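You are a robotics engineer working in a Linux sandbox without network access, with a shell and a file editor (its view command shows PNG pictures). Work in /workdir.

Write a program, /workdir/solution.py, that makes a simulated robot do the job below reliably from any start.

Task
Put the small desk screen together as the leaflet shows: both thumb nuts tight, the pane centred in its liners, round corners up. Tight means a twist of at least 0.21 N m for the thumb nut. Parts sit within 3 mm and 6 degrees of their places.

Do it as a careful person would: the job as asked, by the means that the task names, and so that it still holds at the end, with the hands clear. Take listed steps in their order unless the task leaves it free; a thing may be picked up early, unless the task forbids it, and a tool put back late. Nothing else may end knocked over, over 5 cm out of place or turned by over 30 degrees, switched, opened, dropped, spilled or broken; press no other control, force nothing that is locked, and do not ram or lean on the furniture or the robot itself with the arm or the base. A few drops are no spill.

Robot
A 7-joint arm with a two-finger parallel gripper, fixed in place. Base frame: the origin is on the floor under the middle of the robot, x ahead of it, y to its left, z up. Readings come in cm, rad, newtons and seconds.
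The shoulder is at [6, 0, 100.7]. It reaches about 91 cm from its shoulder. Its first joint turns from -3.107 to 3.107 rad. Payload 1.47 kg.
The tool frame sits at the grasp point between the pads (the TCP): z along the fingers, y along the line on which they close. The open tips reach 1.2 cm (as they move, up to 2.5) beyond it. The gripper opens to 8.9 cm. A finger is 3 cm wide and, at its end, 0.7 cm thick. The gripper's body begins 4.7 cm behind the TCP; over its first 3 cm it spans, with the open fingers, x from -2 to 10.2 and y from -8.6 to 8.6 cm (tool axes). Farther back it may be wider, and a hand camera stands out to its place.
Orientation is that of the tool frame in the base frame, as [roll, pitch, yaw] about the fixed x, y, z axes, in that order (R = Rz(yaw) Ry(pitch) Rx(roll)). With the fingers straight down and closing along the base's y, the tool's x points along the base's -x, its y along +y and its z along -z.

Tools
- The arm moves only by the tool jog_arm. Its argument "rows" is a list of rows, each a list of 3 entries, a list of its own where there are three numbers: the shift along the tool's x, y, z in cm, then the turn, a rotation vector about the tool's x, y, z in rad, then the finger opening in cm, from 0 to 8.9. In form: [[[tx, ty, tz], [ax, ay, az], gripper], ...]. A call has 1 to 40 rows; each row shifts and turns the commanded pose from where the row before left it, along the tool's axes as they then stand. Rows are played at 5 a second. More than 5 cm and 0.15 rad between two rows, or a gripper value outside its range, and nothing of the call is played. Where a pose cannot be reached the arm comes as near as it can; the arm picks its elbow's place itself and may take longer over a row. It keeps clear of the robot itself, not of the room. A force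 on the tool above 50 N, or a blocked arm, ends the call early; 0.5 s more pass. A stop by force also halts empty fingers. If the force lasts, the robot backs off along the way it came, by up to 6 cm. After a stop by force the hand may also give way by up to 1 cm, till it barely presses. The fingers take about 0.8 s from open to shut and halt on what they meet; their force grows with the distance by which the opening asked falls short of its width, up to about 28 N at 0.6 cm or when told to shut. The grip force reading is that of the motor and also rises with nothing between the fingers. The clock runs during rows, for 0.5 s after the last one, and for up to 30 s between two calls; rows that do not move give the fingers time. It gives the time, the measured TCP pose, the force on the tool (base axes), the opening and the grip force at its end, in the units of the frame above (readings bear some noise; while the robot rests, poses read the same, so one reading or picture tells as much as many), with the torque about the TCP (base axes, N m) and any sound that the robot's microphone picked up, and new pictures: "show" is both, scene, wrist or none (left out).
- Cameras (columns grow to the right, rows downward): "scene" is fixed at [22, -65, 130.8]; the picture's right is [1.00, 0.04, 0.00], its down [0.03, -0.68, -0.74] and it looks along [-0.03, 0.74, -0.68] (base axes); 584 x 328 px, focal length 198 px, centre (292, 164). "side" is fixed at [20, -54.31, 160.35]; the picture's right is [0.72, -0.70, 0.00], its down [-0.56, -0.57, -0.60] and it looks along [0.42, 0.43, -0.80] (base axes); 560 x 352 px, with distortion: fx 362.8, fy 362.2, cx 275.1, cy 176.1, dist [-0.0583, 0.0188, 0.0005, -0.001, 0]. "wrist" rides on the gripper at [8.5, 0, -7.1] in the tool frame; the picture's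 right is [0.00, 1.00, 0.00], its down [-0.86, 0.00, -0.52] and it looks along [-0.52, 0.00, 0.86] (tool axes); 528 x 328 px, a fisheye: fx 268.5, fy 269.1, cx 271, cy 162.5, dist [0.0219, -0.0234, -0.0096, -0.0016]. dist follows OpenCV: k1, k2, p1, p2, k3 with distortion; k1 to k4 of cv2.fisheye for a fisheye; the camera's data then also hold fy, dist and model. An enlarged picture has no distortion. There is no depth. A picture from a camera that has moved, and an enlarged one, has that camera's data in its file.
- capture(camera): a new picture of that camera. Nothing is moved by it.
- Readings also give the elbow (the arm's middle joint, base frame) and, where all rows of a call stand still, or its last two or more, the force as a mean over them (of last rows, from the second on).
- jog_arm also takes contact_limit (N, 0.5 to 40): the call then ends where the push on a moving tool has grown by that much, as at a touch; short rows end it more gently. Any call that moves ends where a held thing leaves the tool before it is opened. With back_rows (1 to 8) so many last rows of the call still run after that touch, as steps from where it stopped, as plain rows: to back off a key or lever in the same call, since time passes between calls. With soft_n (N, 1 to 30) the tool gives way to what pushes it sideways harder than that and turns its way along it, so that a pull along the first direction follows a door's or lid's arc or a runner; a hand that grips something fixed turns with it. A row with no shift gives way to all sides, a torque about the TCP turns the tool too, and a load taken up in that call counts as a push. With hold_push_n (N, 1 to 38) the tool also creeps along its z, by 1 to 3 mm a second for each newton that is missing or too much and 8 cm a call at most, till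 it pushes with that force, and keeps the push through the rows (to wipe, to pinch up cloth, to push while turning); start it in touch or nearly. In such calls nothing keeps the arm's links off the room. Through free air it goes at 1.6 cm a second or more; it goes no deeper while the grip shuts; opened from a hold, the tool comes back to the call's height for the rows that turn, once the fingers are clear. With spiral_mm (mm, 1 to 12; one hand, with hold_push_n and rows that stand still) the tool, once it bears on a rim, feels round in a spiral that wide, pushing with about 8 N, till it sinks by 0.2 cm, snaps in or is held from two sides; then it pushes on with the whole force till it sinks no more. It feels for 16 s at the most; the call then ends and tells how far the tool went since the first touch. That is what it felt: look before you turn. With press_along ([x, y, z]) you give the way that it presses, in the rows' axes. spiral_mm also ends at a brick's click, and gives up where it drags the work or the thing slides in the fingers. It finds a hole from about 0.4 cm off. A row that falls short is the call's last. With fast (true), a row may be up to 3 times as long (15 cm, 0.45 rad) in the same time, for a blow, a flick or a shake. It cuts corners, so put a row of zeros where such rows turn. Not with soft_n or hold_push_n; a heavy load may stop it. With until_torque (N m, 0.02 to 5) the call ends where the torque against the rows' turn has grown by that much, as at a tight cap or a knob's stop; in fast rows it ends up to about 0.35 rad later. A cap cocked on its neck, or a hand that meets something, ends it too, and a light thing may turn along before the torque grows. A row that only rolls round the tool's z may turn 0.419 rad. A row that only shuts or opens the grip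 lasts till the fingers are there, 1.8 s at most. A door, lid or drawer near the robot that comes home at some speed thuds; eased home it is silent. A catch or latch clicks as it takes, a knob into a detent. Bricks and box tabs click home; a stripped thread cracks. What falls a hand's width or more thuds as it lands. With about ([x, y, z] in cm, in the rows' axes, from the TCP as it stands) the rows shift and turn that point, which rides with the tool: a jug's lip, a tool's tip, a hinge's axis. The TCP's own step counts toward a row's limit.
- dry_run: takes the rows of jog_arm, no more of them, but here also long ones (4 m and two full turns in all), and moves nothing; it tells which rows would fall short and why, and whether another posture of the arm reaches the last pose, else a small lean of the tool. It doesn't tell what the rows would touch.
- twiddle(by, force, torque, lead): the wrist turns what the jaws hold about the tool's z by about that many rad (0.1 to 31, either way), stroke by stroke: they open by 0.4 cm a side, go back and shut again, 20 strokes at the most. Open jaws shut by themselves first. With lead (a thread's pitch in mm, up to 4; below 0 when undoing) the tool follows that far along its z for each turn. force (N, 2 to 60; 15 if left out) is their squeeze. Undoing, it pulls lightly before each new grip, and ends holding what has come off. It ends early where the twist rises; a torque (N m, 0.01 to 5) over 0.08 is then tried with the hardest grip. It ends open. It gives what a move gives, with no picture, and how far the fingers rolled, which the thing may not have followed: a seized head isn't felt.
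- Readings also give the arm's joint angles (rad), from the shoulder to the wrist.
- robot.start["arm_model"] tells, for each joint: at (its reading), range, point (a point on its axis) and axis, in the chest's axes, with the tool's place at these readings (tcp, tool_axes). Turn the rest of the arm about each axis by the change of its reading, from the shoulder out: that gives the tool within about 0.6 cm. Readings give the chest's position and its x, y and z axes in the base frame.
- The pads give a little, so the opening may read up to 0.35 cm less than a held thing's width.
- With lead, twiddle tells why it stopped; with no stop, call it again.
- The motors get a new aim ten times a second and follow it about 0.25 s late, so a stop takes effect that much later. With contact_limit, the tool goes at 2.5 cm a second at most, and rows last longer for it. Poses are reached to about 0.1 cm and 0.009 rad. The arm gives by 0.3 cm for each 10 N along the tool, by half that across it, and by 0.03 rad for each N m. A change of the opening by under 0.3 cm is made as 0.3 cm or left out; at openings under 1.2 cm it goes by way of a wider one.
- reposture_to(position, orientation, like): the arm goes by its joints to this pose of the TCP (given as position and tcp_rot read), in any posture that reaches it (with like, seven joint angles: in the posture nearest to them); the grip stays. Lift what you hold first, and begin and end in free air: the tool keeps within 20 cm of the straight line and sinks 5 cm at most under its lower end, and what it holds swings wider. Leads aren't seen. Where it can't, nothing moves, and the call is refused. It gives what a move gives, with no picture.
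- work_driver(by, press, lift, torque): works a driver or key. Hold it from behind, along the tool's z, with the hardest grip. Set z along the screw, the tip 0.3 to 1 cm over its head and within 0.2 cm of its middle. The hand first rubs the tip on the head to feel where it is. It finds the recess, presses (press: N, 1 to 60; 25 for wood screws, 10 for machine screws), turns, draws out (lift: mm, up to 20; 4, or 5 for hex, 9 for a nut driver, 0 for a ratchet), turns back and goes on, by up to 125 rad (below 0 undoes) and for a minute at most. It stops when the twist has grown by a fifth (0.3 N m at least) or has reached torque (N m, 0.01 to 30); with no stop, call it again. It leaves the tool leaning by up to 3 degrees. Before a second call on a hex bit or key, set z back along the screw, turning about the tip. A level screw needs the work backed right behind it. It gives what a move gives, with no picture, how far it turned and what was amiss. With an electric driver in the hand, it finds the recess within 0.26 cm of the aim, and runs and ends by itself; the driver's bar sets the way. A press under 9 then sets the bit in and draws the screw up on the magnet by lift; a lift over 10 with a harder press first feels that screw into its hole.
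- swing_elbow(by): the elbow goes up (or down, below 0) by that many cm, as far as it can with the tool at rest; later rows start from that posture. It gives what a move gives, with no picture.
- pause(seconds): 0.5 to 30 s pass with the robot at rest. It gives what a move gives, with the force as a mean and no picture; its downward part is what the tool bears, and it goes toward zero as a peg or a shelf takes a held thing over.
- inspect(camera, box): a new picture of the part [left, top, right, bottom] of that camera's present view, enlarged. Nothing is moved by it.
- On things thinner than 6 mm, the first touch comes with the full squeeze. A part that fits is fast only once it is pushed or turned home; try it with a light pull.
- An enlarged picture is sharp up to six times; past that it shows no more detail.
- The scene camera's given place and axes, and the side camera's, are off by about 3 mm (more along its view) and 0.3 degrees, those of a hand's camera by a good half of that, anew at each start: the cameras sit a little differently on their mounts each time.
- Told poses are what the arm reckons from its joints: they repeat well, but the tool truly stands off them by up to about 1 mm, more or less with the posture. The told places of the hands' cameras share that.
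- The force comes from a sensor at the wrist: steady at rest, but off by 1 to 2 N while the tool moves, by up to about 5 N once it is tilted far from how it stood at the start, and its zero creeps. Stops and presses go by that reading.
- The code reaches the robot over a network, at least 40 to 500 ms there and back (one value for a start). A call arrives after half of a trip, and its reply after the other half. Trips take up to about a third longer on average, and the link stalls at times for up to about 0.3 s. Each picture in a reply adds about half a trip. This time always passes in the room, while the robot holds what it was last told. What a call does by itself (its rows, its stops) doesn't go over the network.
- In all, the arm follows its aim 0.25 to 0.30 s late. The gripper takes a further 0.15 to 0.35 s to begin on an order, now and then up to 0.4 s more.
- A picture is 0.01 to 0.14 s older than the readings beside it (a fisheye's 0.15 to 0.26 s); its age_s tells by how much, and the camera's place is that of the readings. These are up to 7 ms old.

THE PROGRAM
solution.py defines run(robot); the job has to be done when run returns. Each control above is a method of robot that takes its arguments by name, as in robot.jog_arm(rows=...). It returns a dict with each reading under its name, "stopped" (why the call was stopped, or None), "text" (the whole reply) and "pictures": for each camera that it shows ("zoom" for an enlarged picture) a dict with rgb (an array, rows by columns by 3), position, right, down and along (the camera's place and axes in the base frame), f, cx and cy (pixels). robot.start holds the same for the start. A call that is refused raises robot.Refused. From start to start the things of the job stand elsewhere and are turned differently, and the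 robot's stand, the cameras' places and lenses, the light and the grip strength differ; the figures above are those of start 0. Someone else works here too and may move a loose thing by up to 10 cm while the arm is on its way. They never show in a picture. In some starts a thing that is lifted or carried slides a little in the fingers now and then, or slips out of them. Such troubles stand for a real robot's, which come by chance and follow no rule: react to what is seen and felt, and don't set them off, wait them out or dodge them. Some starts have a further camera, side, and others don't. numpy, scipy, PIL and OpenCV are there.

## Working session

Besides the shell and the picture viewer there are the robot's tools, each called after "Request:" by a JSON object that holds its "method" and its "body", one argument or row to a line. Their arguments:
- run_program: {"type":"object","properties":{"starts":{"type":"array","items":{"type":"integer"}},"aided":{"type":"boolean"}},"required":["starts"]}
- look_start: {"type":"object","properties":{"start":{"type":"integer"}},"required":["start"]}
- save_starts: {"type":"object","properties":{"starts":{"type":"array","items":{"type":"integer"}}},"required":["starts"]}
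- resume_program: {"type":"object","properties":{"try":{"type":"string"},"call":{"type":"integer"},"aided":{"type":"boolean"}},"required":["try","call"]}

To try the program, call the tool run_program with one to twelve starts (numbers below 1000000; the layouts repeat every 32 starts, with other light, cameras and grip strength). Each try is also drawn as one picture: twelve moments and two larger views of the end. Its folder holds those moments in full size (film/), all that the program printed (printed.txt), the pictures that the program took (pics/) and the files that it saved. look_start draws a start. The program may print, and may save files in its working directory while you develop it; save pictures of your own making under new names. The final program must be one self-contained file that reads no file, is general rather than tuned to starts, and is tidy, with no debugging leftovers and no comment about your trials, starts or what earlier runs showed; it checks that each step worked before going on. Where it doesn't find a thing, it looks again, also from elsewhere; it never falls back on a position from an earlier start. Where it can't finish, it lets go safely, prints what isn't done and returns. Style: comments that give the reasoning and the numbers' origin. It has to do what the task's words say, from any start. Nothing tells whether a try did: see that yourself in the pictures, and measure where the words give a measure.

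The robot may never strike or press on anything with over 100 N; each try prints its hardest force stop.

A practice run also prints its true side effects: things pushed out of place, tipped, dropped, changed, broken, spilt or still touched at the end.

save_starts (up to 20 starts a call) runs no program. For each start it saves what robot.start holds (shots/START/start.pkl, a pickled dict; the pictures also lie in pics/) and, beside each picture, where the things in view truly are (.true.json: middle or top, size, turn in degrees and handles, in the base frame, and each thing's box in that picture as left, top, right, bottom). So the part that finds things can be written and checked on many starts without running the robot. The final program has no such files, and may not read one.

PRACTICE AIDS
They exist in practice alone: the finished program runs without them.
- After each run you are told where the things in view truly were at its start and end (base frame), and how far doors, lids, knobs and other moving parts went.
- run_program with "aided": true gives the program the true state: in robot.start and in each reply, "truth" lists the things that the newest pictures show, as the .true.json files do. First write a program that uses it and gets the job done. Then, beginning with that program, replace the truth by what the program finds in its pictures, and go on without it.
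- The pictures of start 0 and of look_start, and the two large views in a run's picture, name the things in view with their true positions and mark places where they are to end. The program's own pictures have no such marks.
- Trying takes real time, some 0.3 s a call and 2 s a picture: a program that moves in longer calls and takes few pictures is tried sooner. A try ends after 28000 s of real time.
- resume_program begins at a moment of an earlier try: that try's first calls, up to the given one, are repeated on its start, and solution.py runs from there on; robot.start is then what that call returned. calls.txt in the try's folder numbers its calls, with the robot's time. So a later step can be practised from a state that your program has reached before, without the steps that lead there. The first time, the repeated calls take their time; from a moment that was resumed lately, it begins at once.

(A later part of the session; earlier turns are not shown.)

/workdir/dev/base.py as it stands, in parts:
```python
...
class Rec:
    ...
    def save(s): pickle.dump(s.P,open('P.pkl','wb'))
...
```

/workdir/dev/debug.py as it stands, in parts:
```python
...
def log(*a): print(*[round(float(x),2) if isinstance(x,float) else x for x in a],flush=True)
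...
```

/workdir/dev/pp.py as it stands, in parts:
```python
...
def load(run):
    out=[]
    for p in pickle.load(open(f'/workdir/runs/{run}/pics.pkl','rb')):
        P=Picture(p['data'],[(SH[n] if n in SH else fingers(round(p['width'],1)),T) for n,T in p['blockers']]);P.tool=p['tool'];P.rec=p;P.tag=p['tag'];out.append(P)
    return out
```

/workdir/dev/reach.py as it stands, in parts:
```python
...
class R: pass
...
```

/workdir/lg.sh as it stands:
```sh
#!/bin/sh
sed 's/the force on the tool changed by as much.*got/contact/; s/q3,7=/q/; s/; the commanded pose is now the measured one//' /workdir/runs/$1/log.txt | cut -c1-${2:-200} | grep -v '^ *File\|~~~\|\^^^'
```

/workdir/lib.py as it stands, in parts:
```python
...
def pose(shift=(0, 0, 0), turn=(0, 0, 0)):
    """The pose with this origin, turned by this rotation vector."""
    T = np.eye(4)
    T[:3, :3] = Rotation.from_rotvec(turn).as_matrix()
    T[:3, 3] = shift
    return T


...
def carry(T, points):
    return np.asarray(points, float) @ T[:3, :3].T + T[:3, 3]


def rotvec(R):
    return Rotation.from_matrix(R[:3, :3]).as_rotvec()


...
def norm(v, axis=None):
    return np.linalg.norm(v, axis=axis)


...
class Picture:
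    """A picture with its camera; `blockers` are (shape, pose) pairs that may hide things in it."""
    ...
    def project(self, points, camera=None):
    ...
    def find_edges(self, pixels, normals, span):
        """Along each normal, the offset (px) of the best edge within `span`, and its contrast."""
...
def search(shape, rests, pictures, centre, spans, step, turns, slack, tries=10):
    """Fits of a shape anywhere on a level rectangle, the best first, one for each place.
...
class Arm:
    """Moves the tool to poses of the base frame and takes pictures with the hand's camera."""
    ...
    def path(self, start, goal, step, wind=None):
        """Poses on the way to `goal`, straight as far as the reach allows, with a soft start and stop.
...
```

View /workdir/a.png

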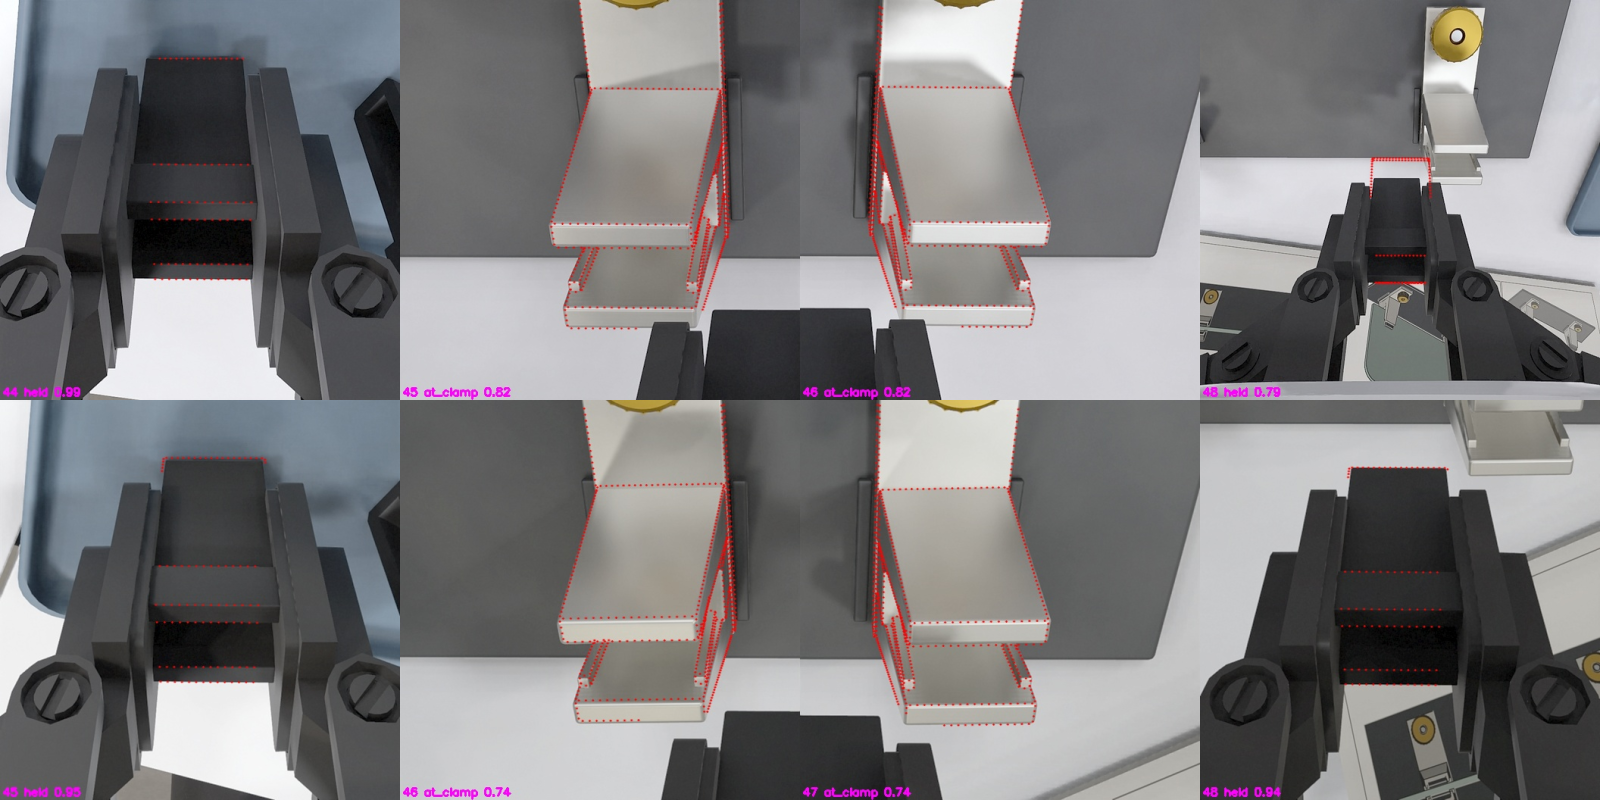

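```bash
cd /workdir && ./lg.sh 021_start8 170 | grep -m3 -B14 Trouble | grep -v '^t:\|settle' | tail -42; echo =====; ./lg.sh 021_start28 200 | grep -v twid | grep -m2 -B9 -A1 Trouble | cut -c1-260
```

```text
FIT 9 liner liner [49.63, 17.48, 74.68] yaw 124.6 lean 0.0 share 0.88 n 385
FIT 9 liner liner [51.53, 12.77, 74.64] yaw 92.2 lean 0.1 share 0.82 n 181
  #14 jog_ n=4 {'contact_limit': 8} t=48.2 p=[65.61, 11.45, 84.44] F=[0.2, -0.1, 0.1] T=[0.02, 0.02, 0.01] w=4.53 g=0.2 q0.1,0.1,3.1 
FIT 10 clamp clamp [60.28, 9.62, 75.11] yaw -72.9 lean 0.1 share 0.85 n 435
  #17 jog_ n=13 {'contact_limit': 6} t=53.1 p=[65.73, 11.34, 78.47] F=[-0.1, -0.2, 0.1] T=[0.03, -0.02, 0.0] w=4.53 g=0.1 q0.2,-0.1,3.0 
FIT 11 held clamp [60.38, 9.6, 74.98] yaw -73.0 lean 3.4 share 0.79 n 354
   in hand change [-0.12  0.01  0.2 ] [ 0.08  3.29 -0.01]
  #20 jog_ n=3 {'contact_limit': 12} t=56.6 p=[65.7, 11.32, 79.46] F=[-0.1, -0.2, -1.7] T=[0.04, -0.03, 0.0] w=3.35 g=27.3 q0.2,-0.1,3.0 
   carry at 2
FIT 12 at_foot plate foot plate [58.28, -23.14, 74.85] yaw -134.8 lean 0.2 share 0.93 n 380
FIT 13 at_foot plate foot plate [58.28, -23.14, 74.85] yaw -134.8 lean 0.2 share 0.93 n 380
   vs expected [0.31, 0.17, 0.24] yaw -0.2 lean 0.1
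FIT 14 held clamp [59.99, -15.14, 81.9] yaw -134.6 lean 1.2 share 0.35 n 345
FIT 15 held clamp [62.0, -17.05, 86.3] yaw -134.6 lean 55.5 share 0.43 n 166
Trouble: the clamp is not seen in the fingers.
  #30 jog_ n=11 {'contact_limit': 20} t=76.5 p=[64.85, -19.75, 89.38] F=[-0.4, -0.4, -1.4] T=[0.07, -0.05, 0.0] w=2.94 g=27.7 q-0.9,0.8,-2.4 
   carry at 2
  #33 jog_ n=3 {'contact_limit': 8} t=89.2 p=[65.81, 11.22, 83.7] F=[0.0, -0.6, -1.8] T=[0.03, -0.01, 0.01] w=2.91 g=28.0 q0.2,-0.0,3.0 ["stopped in row 3: contact"]
  #34 jog_ n=40 {'contact_limit': 4} t=90.5 p=[65.91, 11.21, 83.63] F=[-0.2, -0.5, 0.0] T=[0.11, -0.02, 0.01] w=2.91 g=27.9 q0.2,-0.0,3.0 ["stopped in row 4: contact"]
FIT 16 foot plate foot plate [58.41, -22.77, 74.62] yaw -134.7 lean 0.2 share 0.88 n 670
FIT 17 examine clamp [63.1, 8.61, 75.16] yaw -53.7 lean 0.6 share 0.79 n 1674
FIT 18 examine clamp [63.1, 8.61, 75.16] yaw -53.7 lean 0.6 share 0.79 n 1674
  #46 jog_ n=6 {'contact_limit': 8} t=131.1 p=[67.64, 11.97, 84.5] F=[-0.3, -0.6, -0.3] T=[0.09, -0.04, 0.01] w=4.53 g=0.0 q0.6,-0.6,2.4 
FIT 19 clamp clamp [63.26, 8.54, 75.09] yaw -53.6 lean 0.2 share 0.84 n 435
  #49 jog_ n=14 {'contact_limit': 6} t=133.9 p=[67.84, 11.95, 84.1] F=[-0.2, -0.5, 0.6] T=[0.1, 0.05, 0.02] w=4.53 g=0.1 q0.6,-0.6,2.4 ["stopped in row 4: contact"]
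Trouble: the fingers met something on the way to the clamp.
FIT 20 foot plate foot plate [58.42, -22.82, 74.66] yaw -134.7 lean 0.2 share 0.88 n 675
FIT 21 examine clamp [63.13, 8.6, 75.12] yaw -53.2 lean 1.1 share 0.82 n 1604
FIT 22 examine clamp [63.13, 8.6, 75.12] yaw -53.2 lean 1.1 share 0.82 n 1604
  #59 jog_ n=7 {'contact_limit': 8} t=169.6 p=[66.99, 11.48, 84.75] F=[0.1, -0.6, -0.4] T=[0.07, 0.0, 0.02] w=4.5 g=0.1 q1.0,-1.1,1.9 
FIT 23 clamp clamp [63.31, 8.57, 75.15] yaw -53.9 lean 0.1 share 0.89 n 394
  #62 jog_ n=13 {'contact_limit': 6} t=172.4 p=[67.19, 11.34, 84.07] F=[-0.3, -0.6, -0.4] T=[0.07, -0.01, 0.02] w=4.5 g=0.2 q1.0,-1.1,1.9 ["stopped in row 4: contact"]
Trouble: the fingers met something on the way to the clamp.
=====
   settle [-0.01 -0.06  0.07] [ 0.09 -0.11 -0.11]
   settle [-0.02 -0.06 -0.08] [ 0.09 -0.11 -0.11]
   settle [0.01 0.06 0.03] [-0.16  0.4  -0.12]
  #83 jog_ n=12 {'contact_limit': 4} t=172.1 p=[75.36, -21.61, 79.84] F=[0.2, -0.3, 0.0] T=[0.03, 0.0, 0.02] w=2.8 g=28.3 q-0.3,-0.0,2.8 ["stopped in row 8: contact"]
TOUCH left 0.28 [ 0.2 -0.3  0. ]
  #84 jog_ n=6 {'contact_limit': 4} t=173.6 p=[75.36, -21.61, 79.84] F=[0.0, -0.3, 0.2] T=[0.03, -0.06, 0.03] w=2.8 g=27.8 q-0.3,-0.0,2.8 ["stopped in row 4: contact"]
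TOUCH left 0.28 [ 0.  -0.3  0.2]
  HOP [0. 0.] left 0.28
  #132 jog_ n=15 {'contact_limit': 8} t=594.6 p=[75.16, -21.7, 80.65] F=[-0.7, -0.1, 0.9] T=[0.01, -0.02, 0.0] w=3.85 g=0.3 q-0.3,-0.1,1.0 ["stopped in row 14: contact"]
Trouble: a move was stopped: stopped in row 14: contact.
t: 594.6 | position: [75.16, -21.7, 80.65] | tcp_rot: [-3.117, -0.017, -1.344] | wrist_force: [-0.7, -0.1, 0.9] | wrist_torque: [0.01, -0.02, 0.0] | width: 3.85 | grip_force: 0.3 | joint angles: [-0.2
FIT 31 foot plate foot plate [70.64, -12.18, 74.56] yaw 89.8 lean 0.1 share 0.91 n 1360
  #139 jog_ n=14 {'contact_limit': 8} t=611.5 p=[75.03, -21.54, 80.62] F=[-1.1, -0.3, 1.4] T=[0.02, 0.04, 0.0] w=3.81 g=1.2 q-0.3,-0.1,1.0 ["stopped in row 13: contact"]
Trouble: a move was stopped: stopped in row 13: contact.
t: 611.5 | position: [75.03, -21.54, 80.62] | tcp_rot: [-3.124, -0.013, -1.346] | wrist_force: [-1.1, -0.3, 1.4] | wrist_torque: [0.02, 0.04, 0.0] | width: 3.81 | grip_force: 1.2 | joint angles: [-0.2
```

```bash
cd /workdir && ./lg.sh 021_start9 190 | tail -12; echo ====; ./lg.sh 021_start15 170 | grep -m1 -B22 -A14 Trouble | grep -v '^t:\|settle'; grep -c twid runs/021_start15/log.txt;  ./lg.sh 021_start15 170 | grep 'FIT.*\(placed\|held\)' | tail -5; ./lg.sh 021_start15 170 | tail -8
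```

```text
FIT 58 held liner [74.46, -7.4, 82.66] yaw -104.7 lean 3.5 share 0.74 n 147
   in hand change [ 0.13 -0.01 -0.4 ] [ -0.25 -21.57   0.07]
  #288 jog_ n=2 {'contact_limit': 8} t=916.8 p=[74.19, -7.36, 87.18] F=[0.5, -0.1, -0.6] T=[0.04, -0.04, 0.03] w=2.13 g=27.8 q0.8,-1.3,-1.7 
   settle [-0.    0.06  0.07] [ 0.03 -0.05  0.3 ]
   settle [-0.04 -0.05  0.05] [ 0.03 -0.05 -0.16]
   settle [0.03 0.01 0.03] [ 0.03 -0.05 -0.16]
  #292 jog_ n=18 {'contact_limit': 4} t=924.8 p=[74.18, -7.35, 84.6] F=[0.9, -0.8, -0.2] T=[0.02, -0.15, 0.1] w=2.13 g=27.5 q0.8,-1.2,-1.7 ["stopped in row 18: contact"]
TOUCH left -0.1 [ 0.9 -0.8 -0.2]
  HOP [-0.1  0.1] left -0.1
FIT 59 placed liner [74.41, -7.12, 78.85] yaw -106.1 lean 0.6 share 0.72 n 108
   PLACED off [-0.15, 0.06, 0.12] yaw -1.2 lean 0.5
Stopped: it found no way there; nothing moved. Not done: liner 2, pane.
====
  #50 jog_ n=2 {'contact_limit': 8} t=98.5 p=[59.93, -15.42, 82.59] F=[0.4, -0.3, -1.7] T=[0.05, 0.07, 0.0] w=3.27 g=20.4 q0.0,-0.4,-0.1 
  #55 jog_ n=23 {'contact_limit': 4} t=105.6 p=[59.87, -15.32, 81.7] F=[0.4, -0.2, -1.6] T=[0.04, 0.06, -0.01] w=3.27 g=21.2 q0.0,-0.4,-0.1 ["stopped in row 8: contact"]
TOUCH left 2.14 [ 0.4 -0.2 -1.6]
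  #56 jog_ n=18 {'contact_limit': 4} t=107.4 p=[59.82, -15.31, 81.32] F=[0.3, -0.3, -1.6] T=[0.05, 0.06, -0.01] w=3.27 g=20.9 q0.0,-0.4,-0.1 ["stopped in row 6: contact"]
TOUCH left 1.76 [ 0.3 -0.3 -1.6]
  #57 jog_ n=16 {'contact_limit': 4} t=108.7 p=[59.85, -15.32, 81.19] F=[-0.5, 0.0, -0.1] T=[0.03, -0.03, -0.01] w=3.27 g=21.5 q0.0,-0.4,-0.1 ["stopped in row 3: contact"
TOUCH left 1.63 [-0.5  0.  -0.1]
  #58 jog_ n=15 {'contact_limit': 4} t=110.3 p=[59.87, -15.33, 80.94] F=[0.3, -0.1, -1.7] T=[0.02, 0.04, -0.01] w=3.27 g=20.9 q0.0,-0.4,-0.1 ["stopped in row 5: contact"]
TOUCH left 1.38 [ 0.3 -0.1 -1.7]
  #59 jog_ n=13 {'contact_limit': 6} t=112.4 p=[59.85, -15.28, 80.6] F=[0.6, -0.3, -0.3] T=[0.02, 0.06, -0.01] w=3.33 g=20.7 q0.0,-0.4,-0.1 ["stopped in row 7: contact"]
TOUCH left 1.04 [ 0.6 -0.3 -0.3]
  #60 jog_ n=11 {'contact_limit': 6} t=113.9 p=[59.83, -15.27, 80.6] F=[-0.3, -0.1, 0.2] T=[0.03, 0.06, 0.0] w=3.33 g=20.7 q0.0,-0.4,-0.1 ["stopped in row 4: contact"]
TOUCH left 1.04 [-0.3 -0.1  0.2]
  HOP [ 0.  -0.1] left 1.04
FIT 18 placed clamp [65.26, -17.54, 76.69] yaw 68.2 lean 4.6 share 0.56 n 558
   rolls {0: np.float64(0.4), -0.08: np.float64(0.31), 0.08: np.float64(0.56)}
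   PLACED off [-0.39, -0.05, 0.67] yaw -1.3 lean 4.6
FIT 19 at_foot plate foot plate [65.62, -6.57, 75.38] yaw 69.4 lean 0.0 share 0.92 n 242
   vs expected [0.01, -0.03, -0.04] yaw -0.1 lean 0.1
Trouble: the clamp is not in its place.
FIT 20 foot plate foot plate [65.4, -6.55, 75.48] yaw 69.4 lean 0.1 share 0.84 n 681
FIT 21 examine clamp [65.29, -17.41, 78.53] yaw 69.6 lean 17.1 share 0.81 n 1483
FIT 22 examine clamp [65.29, -17.41, 78.53] yaw 69.6 lean 17.1 share 0.81 n 1483
   turn up [65.29, -17.41, 78.53] yaw 69.6 lean 17.1 tool [59.55, -14.96, 80.66] yaw -18.6 lean 174.3 -> [53.09, 1.39, 79.13] yaw 90.0 lean 164.0
  #73 jog_ n=4 {'contact_limit': 8} t=160.3 p=[59.54, -14.96, 85.65] F=[0.3, -0.3, 0.0] T=[0.05, 0.06, -0.01] w=4.65 g=0.0 q0.2,-0.6,0.0 
  #75 jog_ n=12 {'contact_limit': 6} t=164.5 p=[59.52, -14.94, 80.65] F=[0.2, -0.4, 0.2] T=[0.05, 0.03, -0.01] w=4.65 g=0.1 q0.2,-0.5,-0.0 
  #77 jog_ n=17 {'contact_limit': 12} t=171.0 p=[59.52, -15.06, 88.55] F=[0.3, -0.4, -1.6] T=[0.07, 0.06, -0.01] w=3.33 g=20.5 q0.2,-0.6,0.0 
   carry at 2
  #79 jog_ n=2 {'contact_limit': 8} t=175.7 p=[53.09, 1.36, 83.57] F=[1.1, -0.6, -1.7] T=[0.1, 0.15, 0.04] w=3.33 g=21.0 q0.5,-0.6,1.1 
  #80 jog_ n=37 {'contact_limit': 4} t=183.0 p=[53.16, 1.43, 79.12] F=[1.2, -0.4, 0.0] T=[0.15, 0.19, 0.04] w=3.27 g=21.3 q0.5,-0.5,1.0 ["stopped in row 34: contact"]
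FIT 23 examine clamp [53.22, -3.83, 75.38] yaw -0.1 lean 0.4 share 0.95 n 919
FIT 24 examine clamp [53.22, -3.83, 75.38] yaw -0.1 lean 0.4 share 0.95 n 919
  #89 jog_ n=6 {'contact_limit': 8} t=215.8 p=[53.25, 1.84, 84.74] F=[0.3, -0.4, 0.0] T=[0.07, 0.04, 0.0] w=4.44 g=0.1 q0.3,-0.3,1.6 
138
FIT 53 placed thumb nut [65.11, -17.04, 76.85] yaw 69.4 lean 0.1 share 0.92 n 186
FIT 54 placed thumb nut [64.86, -17.08, 76.9] yaw 69.4 lean 0.1 share 0.92 n 186
FIT 56 held thumb nut [60.43, 21.22, 75.67] yaw -4.4 lean 0.5 share 1.00 n 140
FIT 61 held thumb nut [71.26, -1.22, 82.99] yaw 69.6 lean 0.1 share 0.98 n 138
FIT 62 placed thumb nut [71.88, 1.48, 76.93] yaw 68.7 lean 0.1 share 0.94 n 185
    tight = self.screw_down()
    if "twist at the wrist rose" in self.twiddle(stroke):
    self.scene.travel(tool, wind)
    arm.move(goal, guard=8)
    if not self.play(poses + poses[-1:] * (T is goal), **options):
    reply = self.note(self.robot.jog_arm(rows=rows, **options))
    if o.get('t',0)>globals().get('TMAX',2000): raise RuntimeError('dev time limit')
RuntimeError: dev time limit
```

```bash
cd /workdir && python3 - <<'EOF'
import re
for s in (28,15):
    print('==',s); k=0
    for l in open(f'runs/021_start{s}/log.txt'):
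        if 'twid' in l:
            k+=1
            m=re.search(r"t=([\d.]+) p=(\[.*?\]) F=(\[.*?\]) T=(\[.*?\]).*q3,7=(\S+) (.*)",l)
            if (s==28) or k%6==0 or 'rose' in l: print(k,m[1],m[2],m[3],m[5],m[6][:60] if k<3 or 'rose' in l else '')
        elif ('FIT' in l and 'nut' in l and 'placed' in l) or 'PLACED' in l or 'Trouble' in l and k<60: print(l.strip()[:110])
        if s==28 and 'Trouble' in l: break
EOF
grep -m1 twid runs/021_start28/log.txt
```

```text
== 28
PLACED off [-0.09, -0.02, 0.05] yaw -0.3 lean 0.7
PLACED off [-0.08, 0.04, 0.07] yaw -0.1 lean 0.6
1 195.7 [75.0, -21.58, 80.11] [-0.2, 0.2, 0.0] -0.3,0.0,1.8 ['mean force: [-0.01, 0.05, 0.11]', 'fingers rolled: 1.798',
2 213.8 [75.03, -21.54, 79.95] [-0.1, -0.2, 0.0] -0.3,-0.0,1.8 ['mean force: [-0.09, -0.21, 0.05]', 'fingers rolled: 1.798'
3 231.7 [74.99, -21.59, 80.02] [-0.4, 0.1, -0.2] -0.3,-0.1,1.8 
4 249.8 [74.99, -21.61, 79.96] [-0.1, 0.0, 0.0] -0.3,-0.1,1.7 
5 267.7 [75.03, -21.57, 79.86] [-0.1, -0.1, 0.0] -0.3,-0.1,1.7 
6 286.1 [75.0, -21.6, 79.94] [0.0, -0.2, 0.3] -0.3,-0.1,1.7 
7 304.0 [75.0, -21.64, 79.73] [-0.6, 0.0, 0.0] -0.3,-0.1,1.7 
8 321.9 [75.03, -21.57, 79.77] [-0.4, 0.1, 0.3] -0.2,-0.2,1.7 
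9 339.8 [75.0, -21.6, 79.84] [-0.3, 0.0, 0.0] -0.2,-0.2,1.7 
10 357.9 [75.02, -21.56, 79.61] [-0.2, -0.3, 0.4] -0.2,-0.2,1.7 
11 376.1 [74.98, -21.65, 79.74] [-0.1, 0.1, 0.2] -0.2,-0.2,1.7 
12 394.2 [74.97, -21.65, 79.67] [-0.2, -0.3, 0.1] -0.2,-0.2,1.7 
13 412.1 [74.99, -21.58, 79.62] [-0.5, -0.3, 0.3] -0.2,-0.2,1.7 
14 430.5 [75.01, -21.56, 79.49] [-0.7, -0.3, 0.3] -0.2,-0.2,1.7 
15 448.5 [75.0, -21.56, 79.51] [-0.3, -0.2, 0.2] -0.2,-0.2,1.7 
16 466.9 [75.09, -21.56, 79.58] [-0.7, -0.3, -0.2] -0.2,-0.2,1.7 
17 485.2 [74.98, -21.61, 79.42] [-0.6, -0.2, 0.2] -0.2,-0.2,1.7 
18 503.3 [75.02, -21.66, 79.36] [-0.5, -0.2, 0.1] -0.2,-0.2,1.7 
19 521.2 [74.97, -21.61, 79.4] [-0.6, -0.2, 0.2] -0.2,-0.2,1.7 
20 539.4 [75.03, -21.55, 79.27] [-0.4, -0.1, 0.3] -0.2,-0.2,1.7 
21 556.9 [74.96, -21.62, 79.31] [-0.1, -0.3, 0.4] -0.2,-0.2,1.7 
22 588.4 [74.86, -21.55, 82.66] [-0.7, 0.1, 1.0] -0.3,-0.2,1.3 
Trouble: a move was stopped: stopped in row 14: the force on the tool changed by as much as was asked; the com
== 15
PLACED off [-0.39, -0.05, 0.67] yaw -1.3 lean 4.6
Trouble: the clamp is not in its place.
PLACED off [-0.13, -0.11, 0.04] yaw -0.2 lean 0.4
PLACED off [-0.03, -0.05, 0.29] yaw 2.0 lean 4.8
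PLACED off [-0.07, -0.05, 0.07] yaw 0.6 lean 0.6
6 454.5 [65.07, -16.96, 80.87] [0.5, -0.1, -0.3] -0.3,0.0,-1.0 
12 526.4 [65.18, -16.87, 80.75] [0.6, 0.2, 0.1] -0.3,0.1,-1.0 
18 599.1 [65.18, -16.88, 80.47] [0.4, 0.0, 0.0] -0.3,0.1,-1.0 
24 672.3 [65.05, -16.99, 80.24] [0.3, 0.0, 0.2] -0.4,0.1,-1.0 
30 751.0 [65.04, -16.99, 80.28] [0.4, 0.2, 0.4] -0.4,0.1,-1.0 
36 829.7 [64.98, -17.0, 80.29] [0.1, 0.3, 0.4] -0.4,0.1,-1.0 
FIT 52 placed thumb nut [65.14, -16.97, 76.85] yaw 69.4 lean 0.1 share 0.95 n 186
PLACED off [0.21, -0.19, -0.01] yaw 0.0 lean 0.2
42 940.6 [65.0, -16.85, 80.33] [0.1, 0.1, 0.3] -0.4,0.2,-1.5 
48 1025.3 [65.06, -16.98, 80.35] [0.0, 0.0, 0.4] -0.3,0.1,-1.0 
54 1111.4 [65.02, -17.02, 80.34] [0.1, -0.3, 0.5] -0.4,0.1,-1.0 
60 1184.2 [65.0, -16.95, 80.64] [0.1, -0.2, 0.1] -0.6,0.4,-2.6 
66 1231.8 [65.04, -17.01, 80.31] [-0.1, 0.0, 0.1] -0.4,0.1,-1.0 
72 1310.7 [65.08, -17.01, 80.29] [0.2, 0.1, 0.1] -0.4,0.1,-1.0 
78 1391.8 [64.98, -17.06, 80.32] [0.1, 0.0, 0.1] -0.4,0.1,-1.0 
FIT 53 placed thumb nut [65.11, -17.04, 76.85] yaw 69.4 lean 0.1 share 0.92 n 186
PLACED off [0.14, -0.19, -0.01] yaw 0.0 lean 0.3
84 1479.8 [64.98, -17.08, 80.36] [0.3, -0.1, 0.2] -0.3,0.1,-1.0 
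90 1561.7 [65.04, -17.0, 80.36] [0.1, -0.1, 0.4] -0.3,0.1,-1.0 
95 1638.9 [64.94, -17.12, 80.37] [0.2, 0.1, 0.4] -0.5,0.3,-2.1 ['mean force: [0.19, 0.25, 0.33]', 'fingers rolled: 1.292', 
FIT 54 placed thumb nut [64.86, -17.08, 76.9] yaw 69.4 lean 0.1 share 0.92 n 186
PLACED off [0.01, 0.03, 0.04] yaw -0.0 lean 0.1
96 1683.3 [71.83, 1.78, 81.36] [0.4, 1.0, 1.1] -0.4,0.6,-2.6 
102 1719.3 [72.09, 1.81, 81.06] [0.1, 0.4, 0.0] -0.1,0.2,-0.9 
108 1774.0 [72.14, 1.84, 80.87] [-0.1, 0.2, 0.2] -0.1,0.2,-1.0 
114 1846.5 [72.11, 1.69, 80.61] [0.2, 0.2, 0.6] -0.1,0.2,-1.0 
120 1914.1 [71.86, 1.68, 80.75] [0.0, 0.7, 0.9] -0.3,0.5,-2.6 
126 1944.3 [71.8, 1.61, 80.7] [-0.1, 0.5, 0.7] -0.3,0.5,-2.6 
132 1976.4 [71.87, 1.67, 80.68] [0.4, 0.6, 0.9] -0.3,0.5,-2.6 
FIT 62 placed thumb nut [71.88, 1.48, 76.93] yaw 68.7 lean 0.1 share 0.94 n 185
PLACED off [-0.04, -0.09, -0.15] yaw -0.0 lean 0.1
  #87 twid n=0 {'by': 1.8, 'lead': np.float64(1.25), 'torque': 0.3} t=195.7 p=[75.0, -21.58, 80.11] F=[-0.2, 0.2, 0.0] T=[-0.04, -0.04, 0.0] w=4.17 g=0.0 q3,7=-0.3,0.0,1.8 ['mean force: [-0.01, 0.05, 0.11]', 'fingers rolled: 1.798', 'strokes: 3']Traceback (most recent call last):
  File "<stdin>", line 8, in <module>
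TypeError: 'NoneType' object is not subscriptable
```

```bash
cd /workdir && grep -n 'twid n' runs/021_start28/log.txt | sed -n '21,22p' | cut -c1-420; ./lg.sh 021_start15 330 | grep -n 'twid n' | sed -n '22,24p;40,43p;59,61p;94,97p' | sed "s/{'by.*0.3}//; s/'mean force: [^]]*\]',//"; for s in 4 19 23 9 16 18 21 22 25; do echo $s $(grep -c 'twid n' runs/021_start$s/log.txt) $(grep 'twid n' runs/021_start$s/log.txt | grep -o 'strokes: [0-9]*' | sort | uniq -c | tr '\n' ' '); done; for s in 3 20 12; do echo 019 $s $(grep -c 'twid n' runs/019_start$s/log.txt) $(grep 'twid n' runs/019_start$s/log.txt | grep -o 'strokes: [0-9]*' | sort | uniq -c | tr '\n' ' '); done
```

```text
109:  #127 twid n=0 {'by': 1.8, 'lead': np.float64(1.25), 'torque': 0.3} t=556.9 p=[74.96, -21.62, 79.31] F=[-0.1, -0.3, 0.4] T=[0.04, -0.01, 0.0] w=4.2 g=0.2 q3,7=-0.2,-0.2,1.7 ['mean force: [0.0, -0.03, 0.25]', 'fingers rolled: 1.798', 'strokes: 3']
110:  #129 twid n=0 {'by': 1.8, 'lead': np.float64(1.25), 'torque': 0.3} t=588.4 p=[74.86, -21.55, 82.66] F=[-0.7, 0.1, 1.0] T=[0.04, 0.01, -0.02] w=8.89 g=0.5 q3,7=-0.3,-0.2,1.3 ['stopped: the force on the tool changed by as much as was asked; the commanded pose is now the measured one', 'fingers rolled: 0.175', 'strokes: 1']
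247:  #257 twid n=0  t=647.1 p=[65.06, -16.94, 80.29] F=[0.3, 0.2, 0.3] T=[-0.01, 0.03, 0.0] w=4.2 g=0.0 q-0.4,0.1,-1.0 [ 'fingers rolled: 1.798', 'strokes: 2']
248:  #259 twid n=0  t=659.2 p=[65.06, -16.94, 80.33] F=[0.6, 0.1, 0.0] T=[-0.03, 0.08, 0.0] w=4.2 g=0.1 q-0.4,0.1,-1.0 [ 'fingers rolled: 1.798', 'strokes: 2']
249:  #261 twid n=0  t=672.3 p=[65.05, -16.99, 80.24] F=[0.3, 0.0, 0.2] T=[0.0, 0.04, 0.01] w=4.2 g=0.1 q-0.4,0.1,-1.0 [ 'fingers rolled: 1.798', 'strokes: 2']
265:  #293 twid n=0  t=899.7 p=[65.03, -16.93, 80.34] F=[0.1, 0.2, 0.3] T=[-0.03, 0.0, 0.01] w=4.2 g=0.0 q-0.4,0.2,-1.5 [ 'fingers rolled: 1.798', 'strokes: 3']
266:  #295 twid n=0  t=912.1 p=[65.06, -17.0, 80.29] F=[0.3, 0.0, 0.7] T=[-0.01, 0.03, 0.01] w=4.2 g=0.1 q-0.4,0.1,-1.0 [ 'fingers rolled: 1.798', 'strokes: 2']
270:  #301 twid n=0  t=940.6 p=[65.0, -16.85, 80.33] F=[0.1, 0.1, 0.3] T=[-0.02, 0.01, 0.0] w=4.2 g=0.1 q-0.4,0.2,-1.5 [ 'fingers rolled: 1.798', 'strokes: 3']
271:  #303 twid n=0  t=952.0 p=[65.02, -17.03, 80.28] F=[0.1, 0.0, 0.4] T=[-0.01, 0.01, 0.02] w=4.2 g=0.1 q-0.3,0.1,-1.0 [ 'fingers rolled: 1.798', 'strokes: 2']
287:  #335 twid n=0  t=1178.2 p=[65.05, -17.0, 80.25] F=[0.0, 0.0, -0.1] T=[-0.02, -0.01, 0.01] w=4.11 g=0.1 q-0.4,0.1,-1.0 [ 'fingers rolled: 1.798', 'strokes: 2']
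288:  #337 twid n=0  t=1184.2 p=[65.0, -16.95, 80.64] F=[0.1, -0.2, 0.1] T=[0.01, 0.0, 0.01] w=0.0 g=16.3 q-0.6,0.4,-2.6 [ 'fingers rolled: 0.0', 'strokes: 0', 'stopped: the grip shut on nothing']
289:  #339 twid n=0  t=1187.3 p=[65.06, -16.99, 80.84] F=[0.5, 0.0, -0.3] T=[-0.02, 0.03, 0.01] w=0.0 g=17.1 q-0.6,0.4,-2.6 [ 'fingers rolled: 0.0', 'strokes: 0', 'stopped: the grip shut on nothing']
325:  #409 twid n=0  t=1618.0 p=[64.99, -17.06, 80.25] F=[0.2, 0.4, 0.3] T=[-0.07, -0.01, 0.01] w=4.11 g=0.0 q-0.4,0.1,-1.0 [ 'fingers rolled: 1.798', 'strokes: 2']
326:  #411 twid n=0  t=1638.9 p=[64.94, -17.12, 80.37] F=[0.2, 0.1, 0.4] T=[-0.04, 0.0, -0.01] w=4.2 g=0.0 q-0.5,0.3,-2.1 [ 'fingers rolled: 1.292', 'strokes: 2', 'stopped: the twist at the wrist rose to the torque asked for']
351:  #438 twid n=0  t=1683.3 p=[71.83, 1.78, 81.36] F=[0.4, 1.0, 1.1] T=[-0.03, -0.01, -0.01] w=0.0 g=16.0 q-0.4,0.6,-2.6 [ 'fingers rolled: 0.0', 'strokes: 0', 'stopped: the jaws are shut, and hold nothing']
352:  #440 twid n=0  t=1687.6 p=[71.92, 1.63, 81.35] F=[0.2, 0.2, 0.2] T=[-0.03, -0.01, 0.0] w=0.0 g=16.6 q-0.4,0.6,-2.6 [ 'fingers rolled: 0.0', 'strokes: 0', 'stopped: the jaws are shut, and hold nothing']
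4 45 44 strokes: 2 1 strokes: 3
19 46 44 strokes: 2 1 strokes: 3 1 strokes: 4
23 44 44 strokes: 2
9 44 44 strokes: 2
16 48 3 strokes: 0 1 strokes: 1 37 strokes: 2 7 strokes: 3
18 44 44 strokes: 2
21 44 44 strokes: 2
22 45 44 strokes: 2 1 strokes: 3
25 44 44 strokes: 2
019 3 57 11 strokes: 0 1 strokes: 1 45 strokes: 2
019 20 44 24 strokes: 2 20 strokes: 3
019 12 44 44 strokes: 2
```

```bash
cd /workdir && python3 - <<'EOF'
import pickle,cv2,numpy as np
ims=[]
for s in (0,15,28,8):
    st=pickle.load(open(f'shots/{s}/start.pkl','rb')); p=st['pictures']['wrist']; im=np.array(p['rgb']); print(s,{k:(np.round(v,3) if k!='model' else v) for k,v in p.items() if k in('f','fy','cx','cy','dist')},st['width'])
    im=(255*(im/255.)**0.6).astype(np.uint8); ims.append(cv2.resize(im,None,fx=1.5,fy=1.5,interpolation=cv2.INTER_CUBIC)[:,:,::-1])
cv2.imwrite('a.png',np.vstack([np.hstack(ims[:2]),np.hstack(ims[2:])]))
EOF
```

```text
0 {'f': np.float64(268.5), 'cx': np.float64(271.0), 'cy': np.float64(162.5), 'fy': np.float64(269.1), 'dist': array([ 0.022, -0.023, -0.01 , -0.002])} 8.89
15 {'f': np.float64(268.5), 'cx': np.float64(271.0), 'cy': np.float64(162.5), 'fy': np.float64(269.1), 'dist': array([ 0.022, -0.023, -0.01 , -0.002])} 8.88
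28 {'f': np.float64(268.5), 'cx': np.float64(271.0), 'cy': np.float64(162.5), 'fy': np.float64(269.1), 'dist': array([ 0.022, -0.023, -0.01 , -0.002])} 8.89
8 {'f': np.float64(268.5), 'cx': np.float64(271.0), 'cy': np.float64(162.5), 'fy': np.float64(269.1), 'dist': array([ 0.022, -0.023, -0.01 , -0.002])} 8.87
```

View /workdir/a.png

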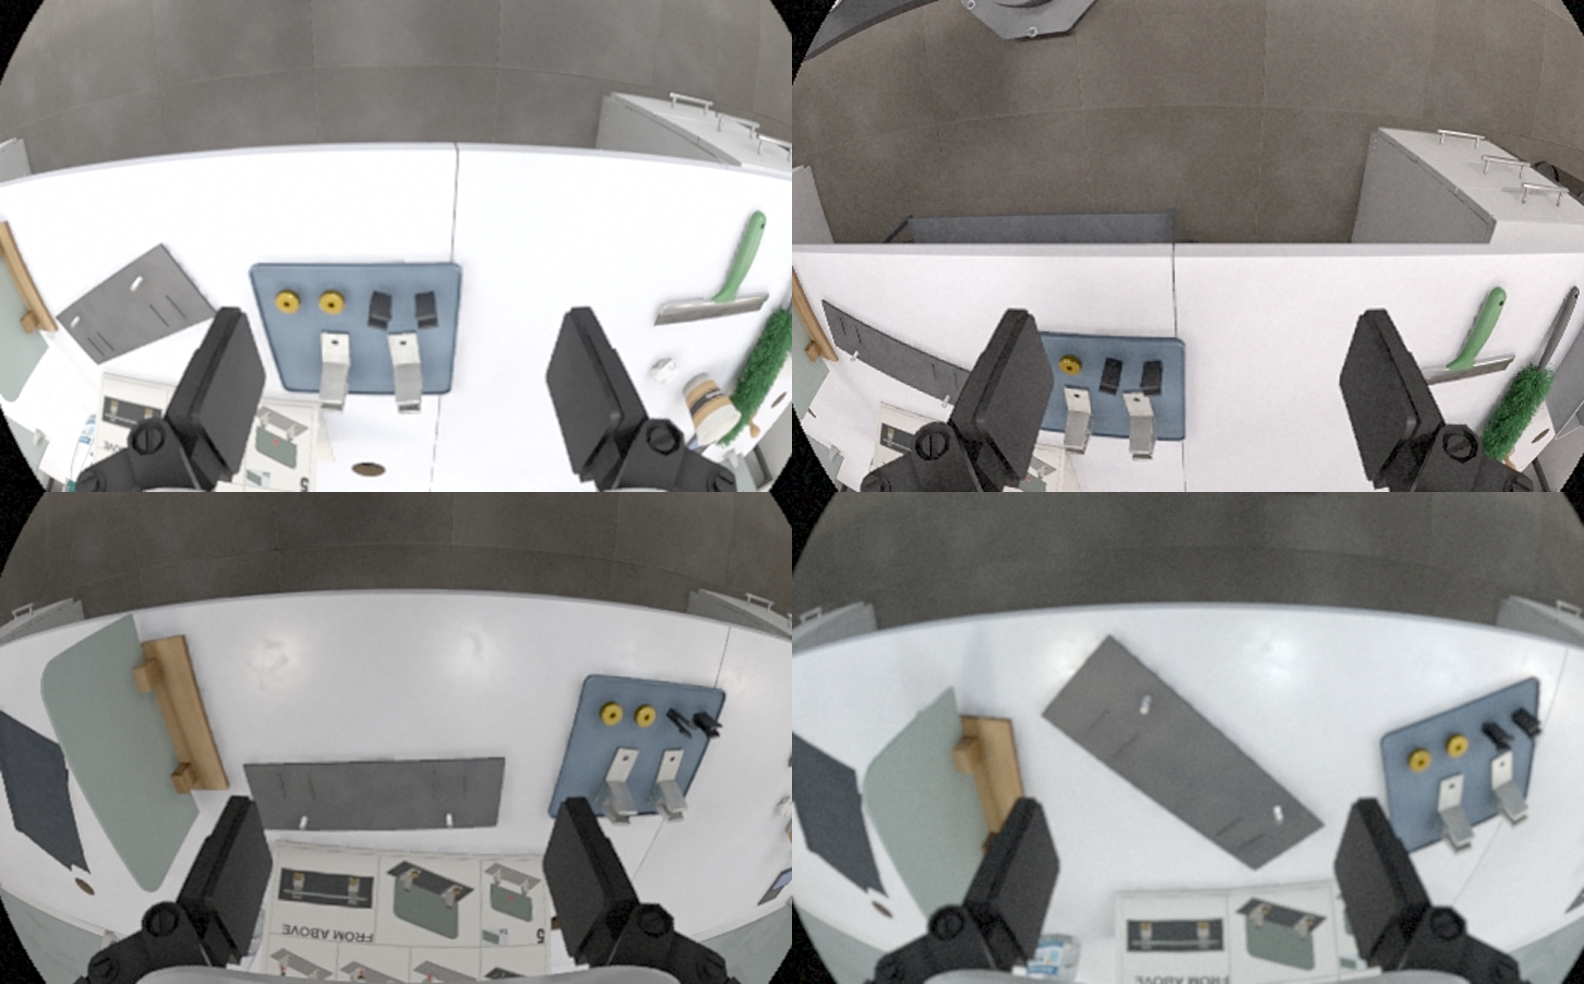

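```bash
cd /workdir && cat > dev/cal.py <<'EOF'
import sys; sys.path.insert(0,'/workdir/dev')
from reach import *
def start(s):
    r=R(); r.start=pickle.load(open(f'/workdir/shots/{s}/start.pkl','rb')); a=Arm(r); P=Picture(r.start['pictures']['wrist']); P.tool=a.tool; return a,P
if __name__=='__main__':
    M=[];ims=[]
    for s in range(32):
        a,P=start(s); M.append(np.r_[a.mount[:3,3],np.degrees(rotvec(a.mount)),a.width,P.focal[0],*P.centre])
    M=np.array(M); print(M.mean(0),M.std(0))
    a,P=start(2)
    im=cv2.resize(P.tone.clip(0,255).astype(np.uint8)[195:328,70:200],None,fx=7,fy=7,interpolation=cv2.INTER_CUBIC)
    a,P=start(0)
    im2=cv2.resize(P.tone.clip(0,255).astype(np.uint8)[195:328,345:475],None,fx=7,fy=7,interpolation=cv2.INTER_CUBIC)
    cv2.imwrite('a.png',np.clip(np.hstack([im,im2])[:,:,::-1]*1.6,0,255))
    for x in (-1.5,1.5):
      for y in (4.45,5.15):
        for z in (1.2,-2): print(x,y,z,(P.project(carry(P.tool,[x,y,z]))-(345,195))*7+(910+3,3))
EOF
python3 dev/cal.py
```

```text
[  8.5    0.    -7.07 -24.43 -24.41  87.57   8.88 268.5  271.   162.5 ] [0.06 0.06 0.02 0.06 0.09 0.06 0.01 0.   0.   0.  ]
-1.5 4.45 1.2 [1037.6   390.82]
-1.5 4.45 -2 [1153.21  780.78]
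-1.5 5.15 1.2 [1128.42  383.72]
-1.5 5.15 -2 [1256.54  764.61]
1.5 4.45 1.2 [1142.53   65.13]
1.5 4.45 -2 [1325.78  478.28]
1.5 5.15 1.2 [1244.54   60.73]
1.5 5.15 -2 [1443.95  461.52][ WARN:0@0.990] global loadsave.cpp:1063 imwrite_ Unsupported depth image for selected encoder is fallbacked to CV_8U.
```

View /workdir/a.png

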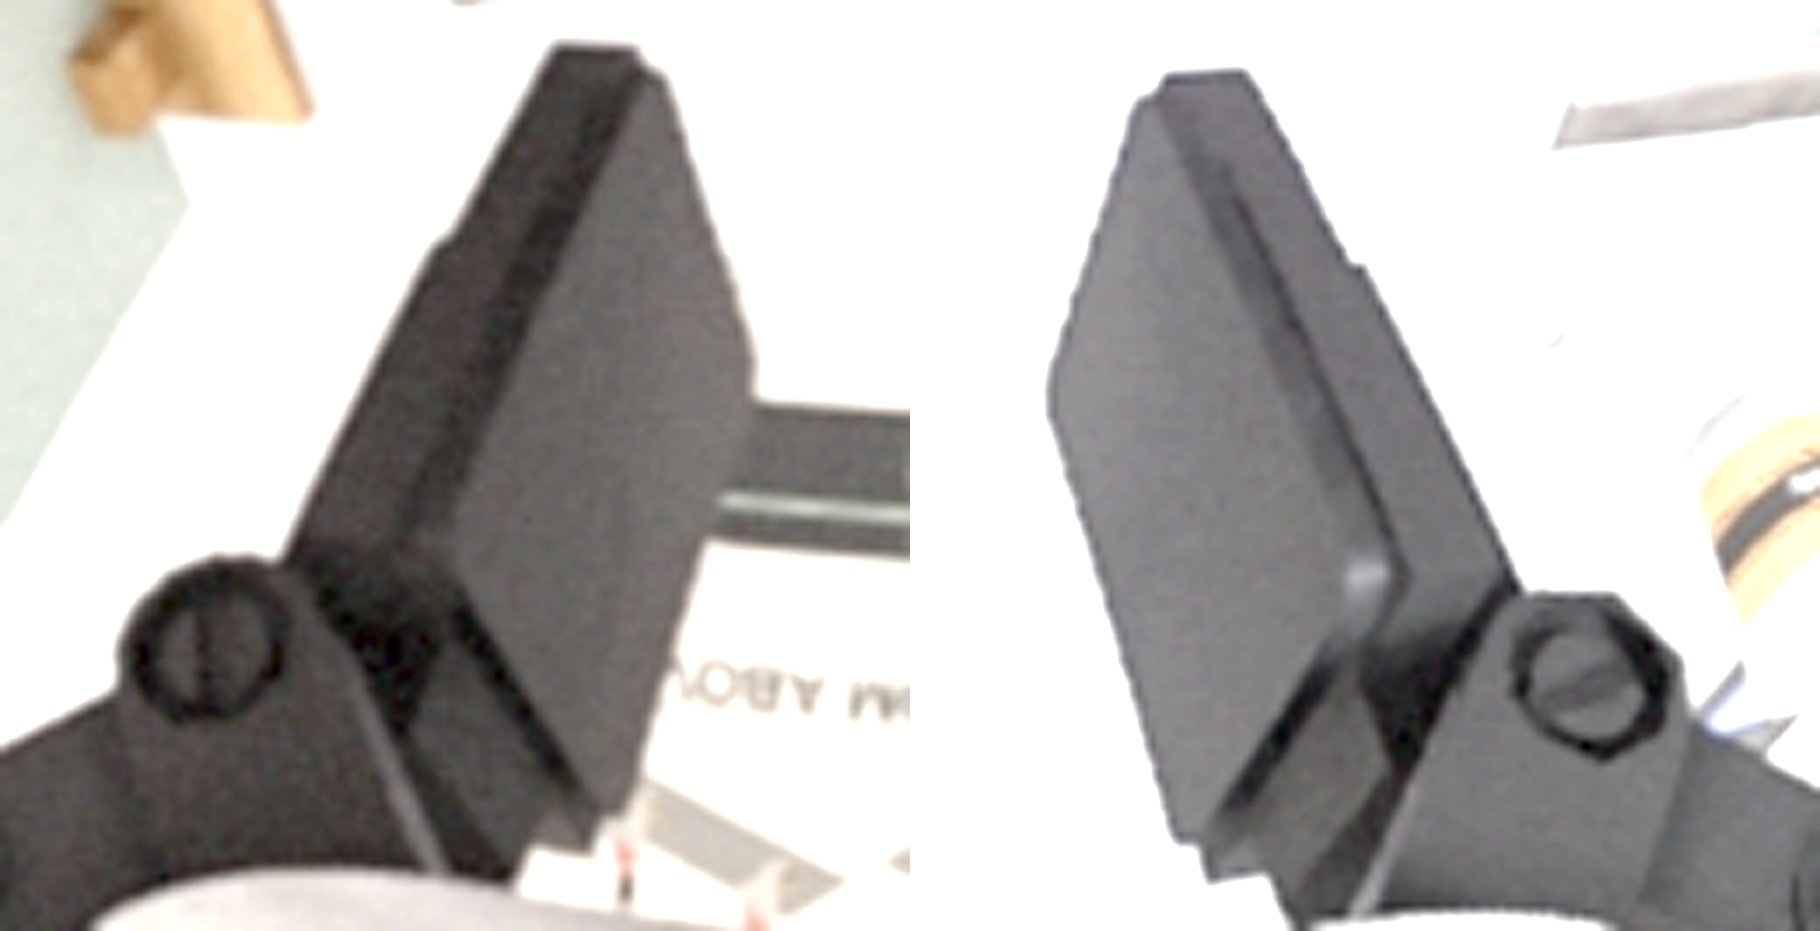

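```bash
cd /workdir && cat > dev/cal2.py <<'EOF'
from cal import *
from scipy.optimize import least_squares
def segs(q,w):
    zp,hp,tip,th,th2,dy=q; i=w/2+dy; out=[]
    for s in (-1,1):
        for a,b,n in (((-1.2,i,zp),(1.2,i,zp),14),((-hp,i,-2.2),(-hp,i,0.8),16),((1.5,i+.25,tip),(1.5,i+.6,tip),6),((1.5,i+th,-0.1),(1.5,i+th,1.0),9),((1.5,i+th2,-2.2),(1.5,i+th2,-0.7),10)):
            a,b=np.array(a)*(1,s,1),np.array(b)*(1,s,1)
            out+=[np.r_[a+(b-a)*t,(b-a)/norm(b-a)] for t in np.linspace(0,1,n)]
    return np.array(out)
D=[start(s) for s in range(32)]
def proj(P,d,pts): return P.project(carry(P.tool@pose(d[:3],d[3:]),pts))
q=np.array([1.15,1.45,1.2,0.7,0.75,0.0]); d=np.zeros((32,6))
for span in (9,6,4,2.5,2,2):
    obs=[]
    for (a,P),e in zip(D,d):
        S=segs(q,a.width); u=proj(P,e,S[:,:3]); t=proj(P,e,S[:,:3]+.02*S[:,3:])-u; n=t[:,::-1]*(-1,1)/norm(t,1)[:,None]
        g,c=P.find_edges(u,n,span); obs.append((u+g[:,None]*n,n,c**2/(c**2+15**2)))
    def res(x):
        q=x[:6]; d=x[6:].reshape(32,6)
        return np.r_[np.concatenate([np.sqrt(w)*((proj(P,e,segs(q,a.width)[:,:3])-u)*n).sum(1) for (a,P),e,(u,n,w) in zip(D,d,obs)]),(d/(.2,.2,.2,.003,.003,.003)).ravel()*0.5,(q[5])*200,(q[1]-1.45)*5]
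    from scipy.sparse import lil_matrix
    m=len(res(np.r_[q,d.ravel()])); sp=lil_matrix((m,198)); sp[:,:6]=1
    for k in range(32): sp[110*k:110*k+110,6+6*k:12+6*k]=1
    for k in range(192): sp[110*32+k,6+k]=1
    r=least_squares(res,np.r_[q,d.ravel()],jac_sparsity=sp,loss='soft_l1',f_scale=0.3,max_nfev=15,x_scale=np.r_[np.ones(6),np.tile([1,1,1,.02,.02,.02],32)]); q=r.x[:6]; d=r.x[6:].reshape(32,6)
    print(span,q.round(3),'rms',np.median(abs(r.fun[:3520])).round(3),d.mean(0).round(3),d.std(0).round(3))
np.save('/tmp/d.npy',d)
import glob
for s in (8,16,9,4,15,18,19,21,22,23,25,28):
    L=[l for l in open(f'/workdir/runs/021_start{s}/log.txt') if l.startswith('FIT')]
    z=lambda key:[float(l.split('[')[1].split(']')[0].split(',')[2]) for l in L if key in l]
    print(s,d[s,:3],'plate wide',z('foot plate foot')[1]-75.2,'at_plate',np.mean(z('at_foot'))-75.2,'clamp',z('clamp clamp')[2]-75.4)
EOF
cd dev && time python3 cal2.py 2>&1 | sed 's/\(\.[0-9][0-9][0-9]\)[0-9]*/\1/g'
```

```text
9 [ 1.06  1.35  1.13  0.79  0.88 -0.  ] rms 0.14 [-0.02 -0.03 -0.01  0.   -0.    0.  ] [0.15 0.12 0.18 0.   0.   0.  ]
6 [1.04 1.4  1.06 0.76 0.85 0.  ] rms 0.117 [ 0.03 -0.03  0.01  0.   -0.    0.  ] [0.16 0.12 0.18 0.   0.   0.  ]
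4 [1.04 1.39 1.06 0.76 0.85 0.  ] rms 0.116 [ 0.02 -0.03  0.01  0.   -0.    0.  ] [0.16 0.12 0.18 0.   0.   0.  ]
2.5 [1.04 1.39 1.06 0.76 0.85 0.  ] rms 0.114 [ 0.02 -0.03  0.01  0.   -0.    0.  ] [0.16 0.12 0.18 0.   0.   0.  ]
2 [1.04 1.39 1.06 0.76 0.85 0.  ] rms 0.113 [ 0.02 -0.03  0.02  0.   -0.    0.  ] [0.16 0.12 0.18 0.   0.   0.  ]
2 [1.04 1.39 1.06 0.76 0.85 0.  ] rms 0.113 [ 0.02 -0.03  0.02  0.   -0.    0.  ] [0.16 0.12 0.18 0.   0.   0.  ]
8 [-0.14 -0.11  0.2 ] plate wide -0.579 at_plate -0.350 clamp -0.290
16 [ 0.34  0.06 -0.25] plate wide 0.349 at_plate 0.214 clamp 0.239
9 [-0.03 -0.17 -0.07] plate wide 0.060 at_plate -0.043 clamp -0.340
4 [-0.04 -0.14 -0.12] plate wide -0.150 at_plate 0.012 clamp 0.019
15 [ 0.18 -0.19 -0.31] plate wide 0.329 at_plate 0.154 clamp 0.229
18 [ 0.02 -0.13 -0.05] plate wide 0.0 at_plate -0.084 clamp -0.030
19 [-0.15  0.13  0.23] plate wide -0.320 at_plate -0.226 clamp -0.320
21 [ 0.29 -0.16 -0.02] plate wide 0.140 at_plate -0.086 clamp -0.040
22 [-0.08 -0.06 -0.07] plate wide 0.129 at_plate 0.037 clamp 0.089
23 [-0.31  0.2   0.08] plate wide -0.159 at_plate -0.121 clamp -0.050
25 [-0.08  0.06 -0.03] plate wide -0.280 at_plate -0.039 clamp 0.049
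28 [-0.19 -0.03  0.41] plate wide -0.469 at_plate -0.480 clamp -0.410
real	0m49.553s
user	0m47.276s
sys	0m0.549s
```

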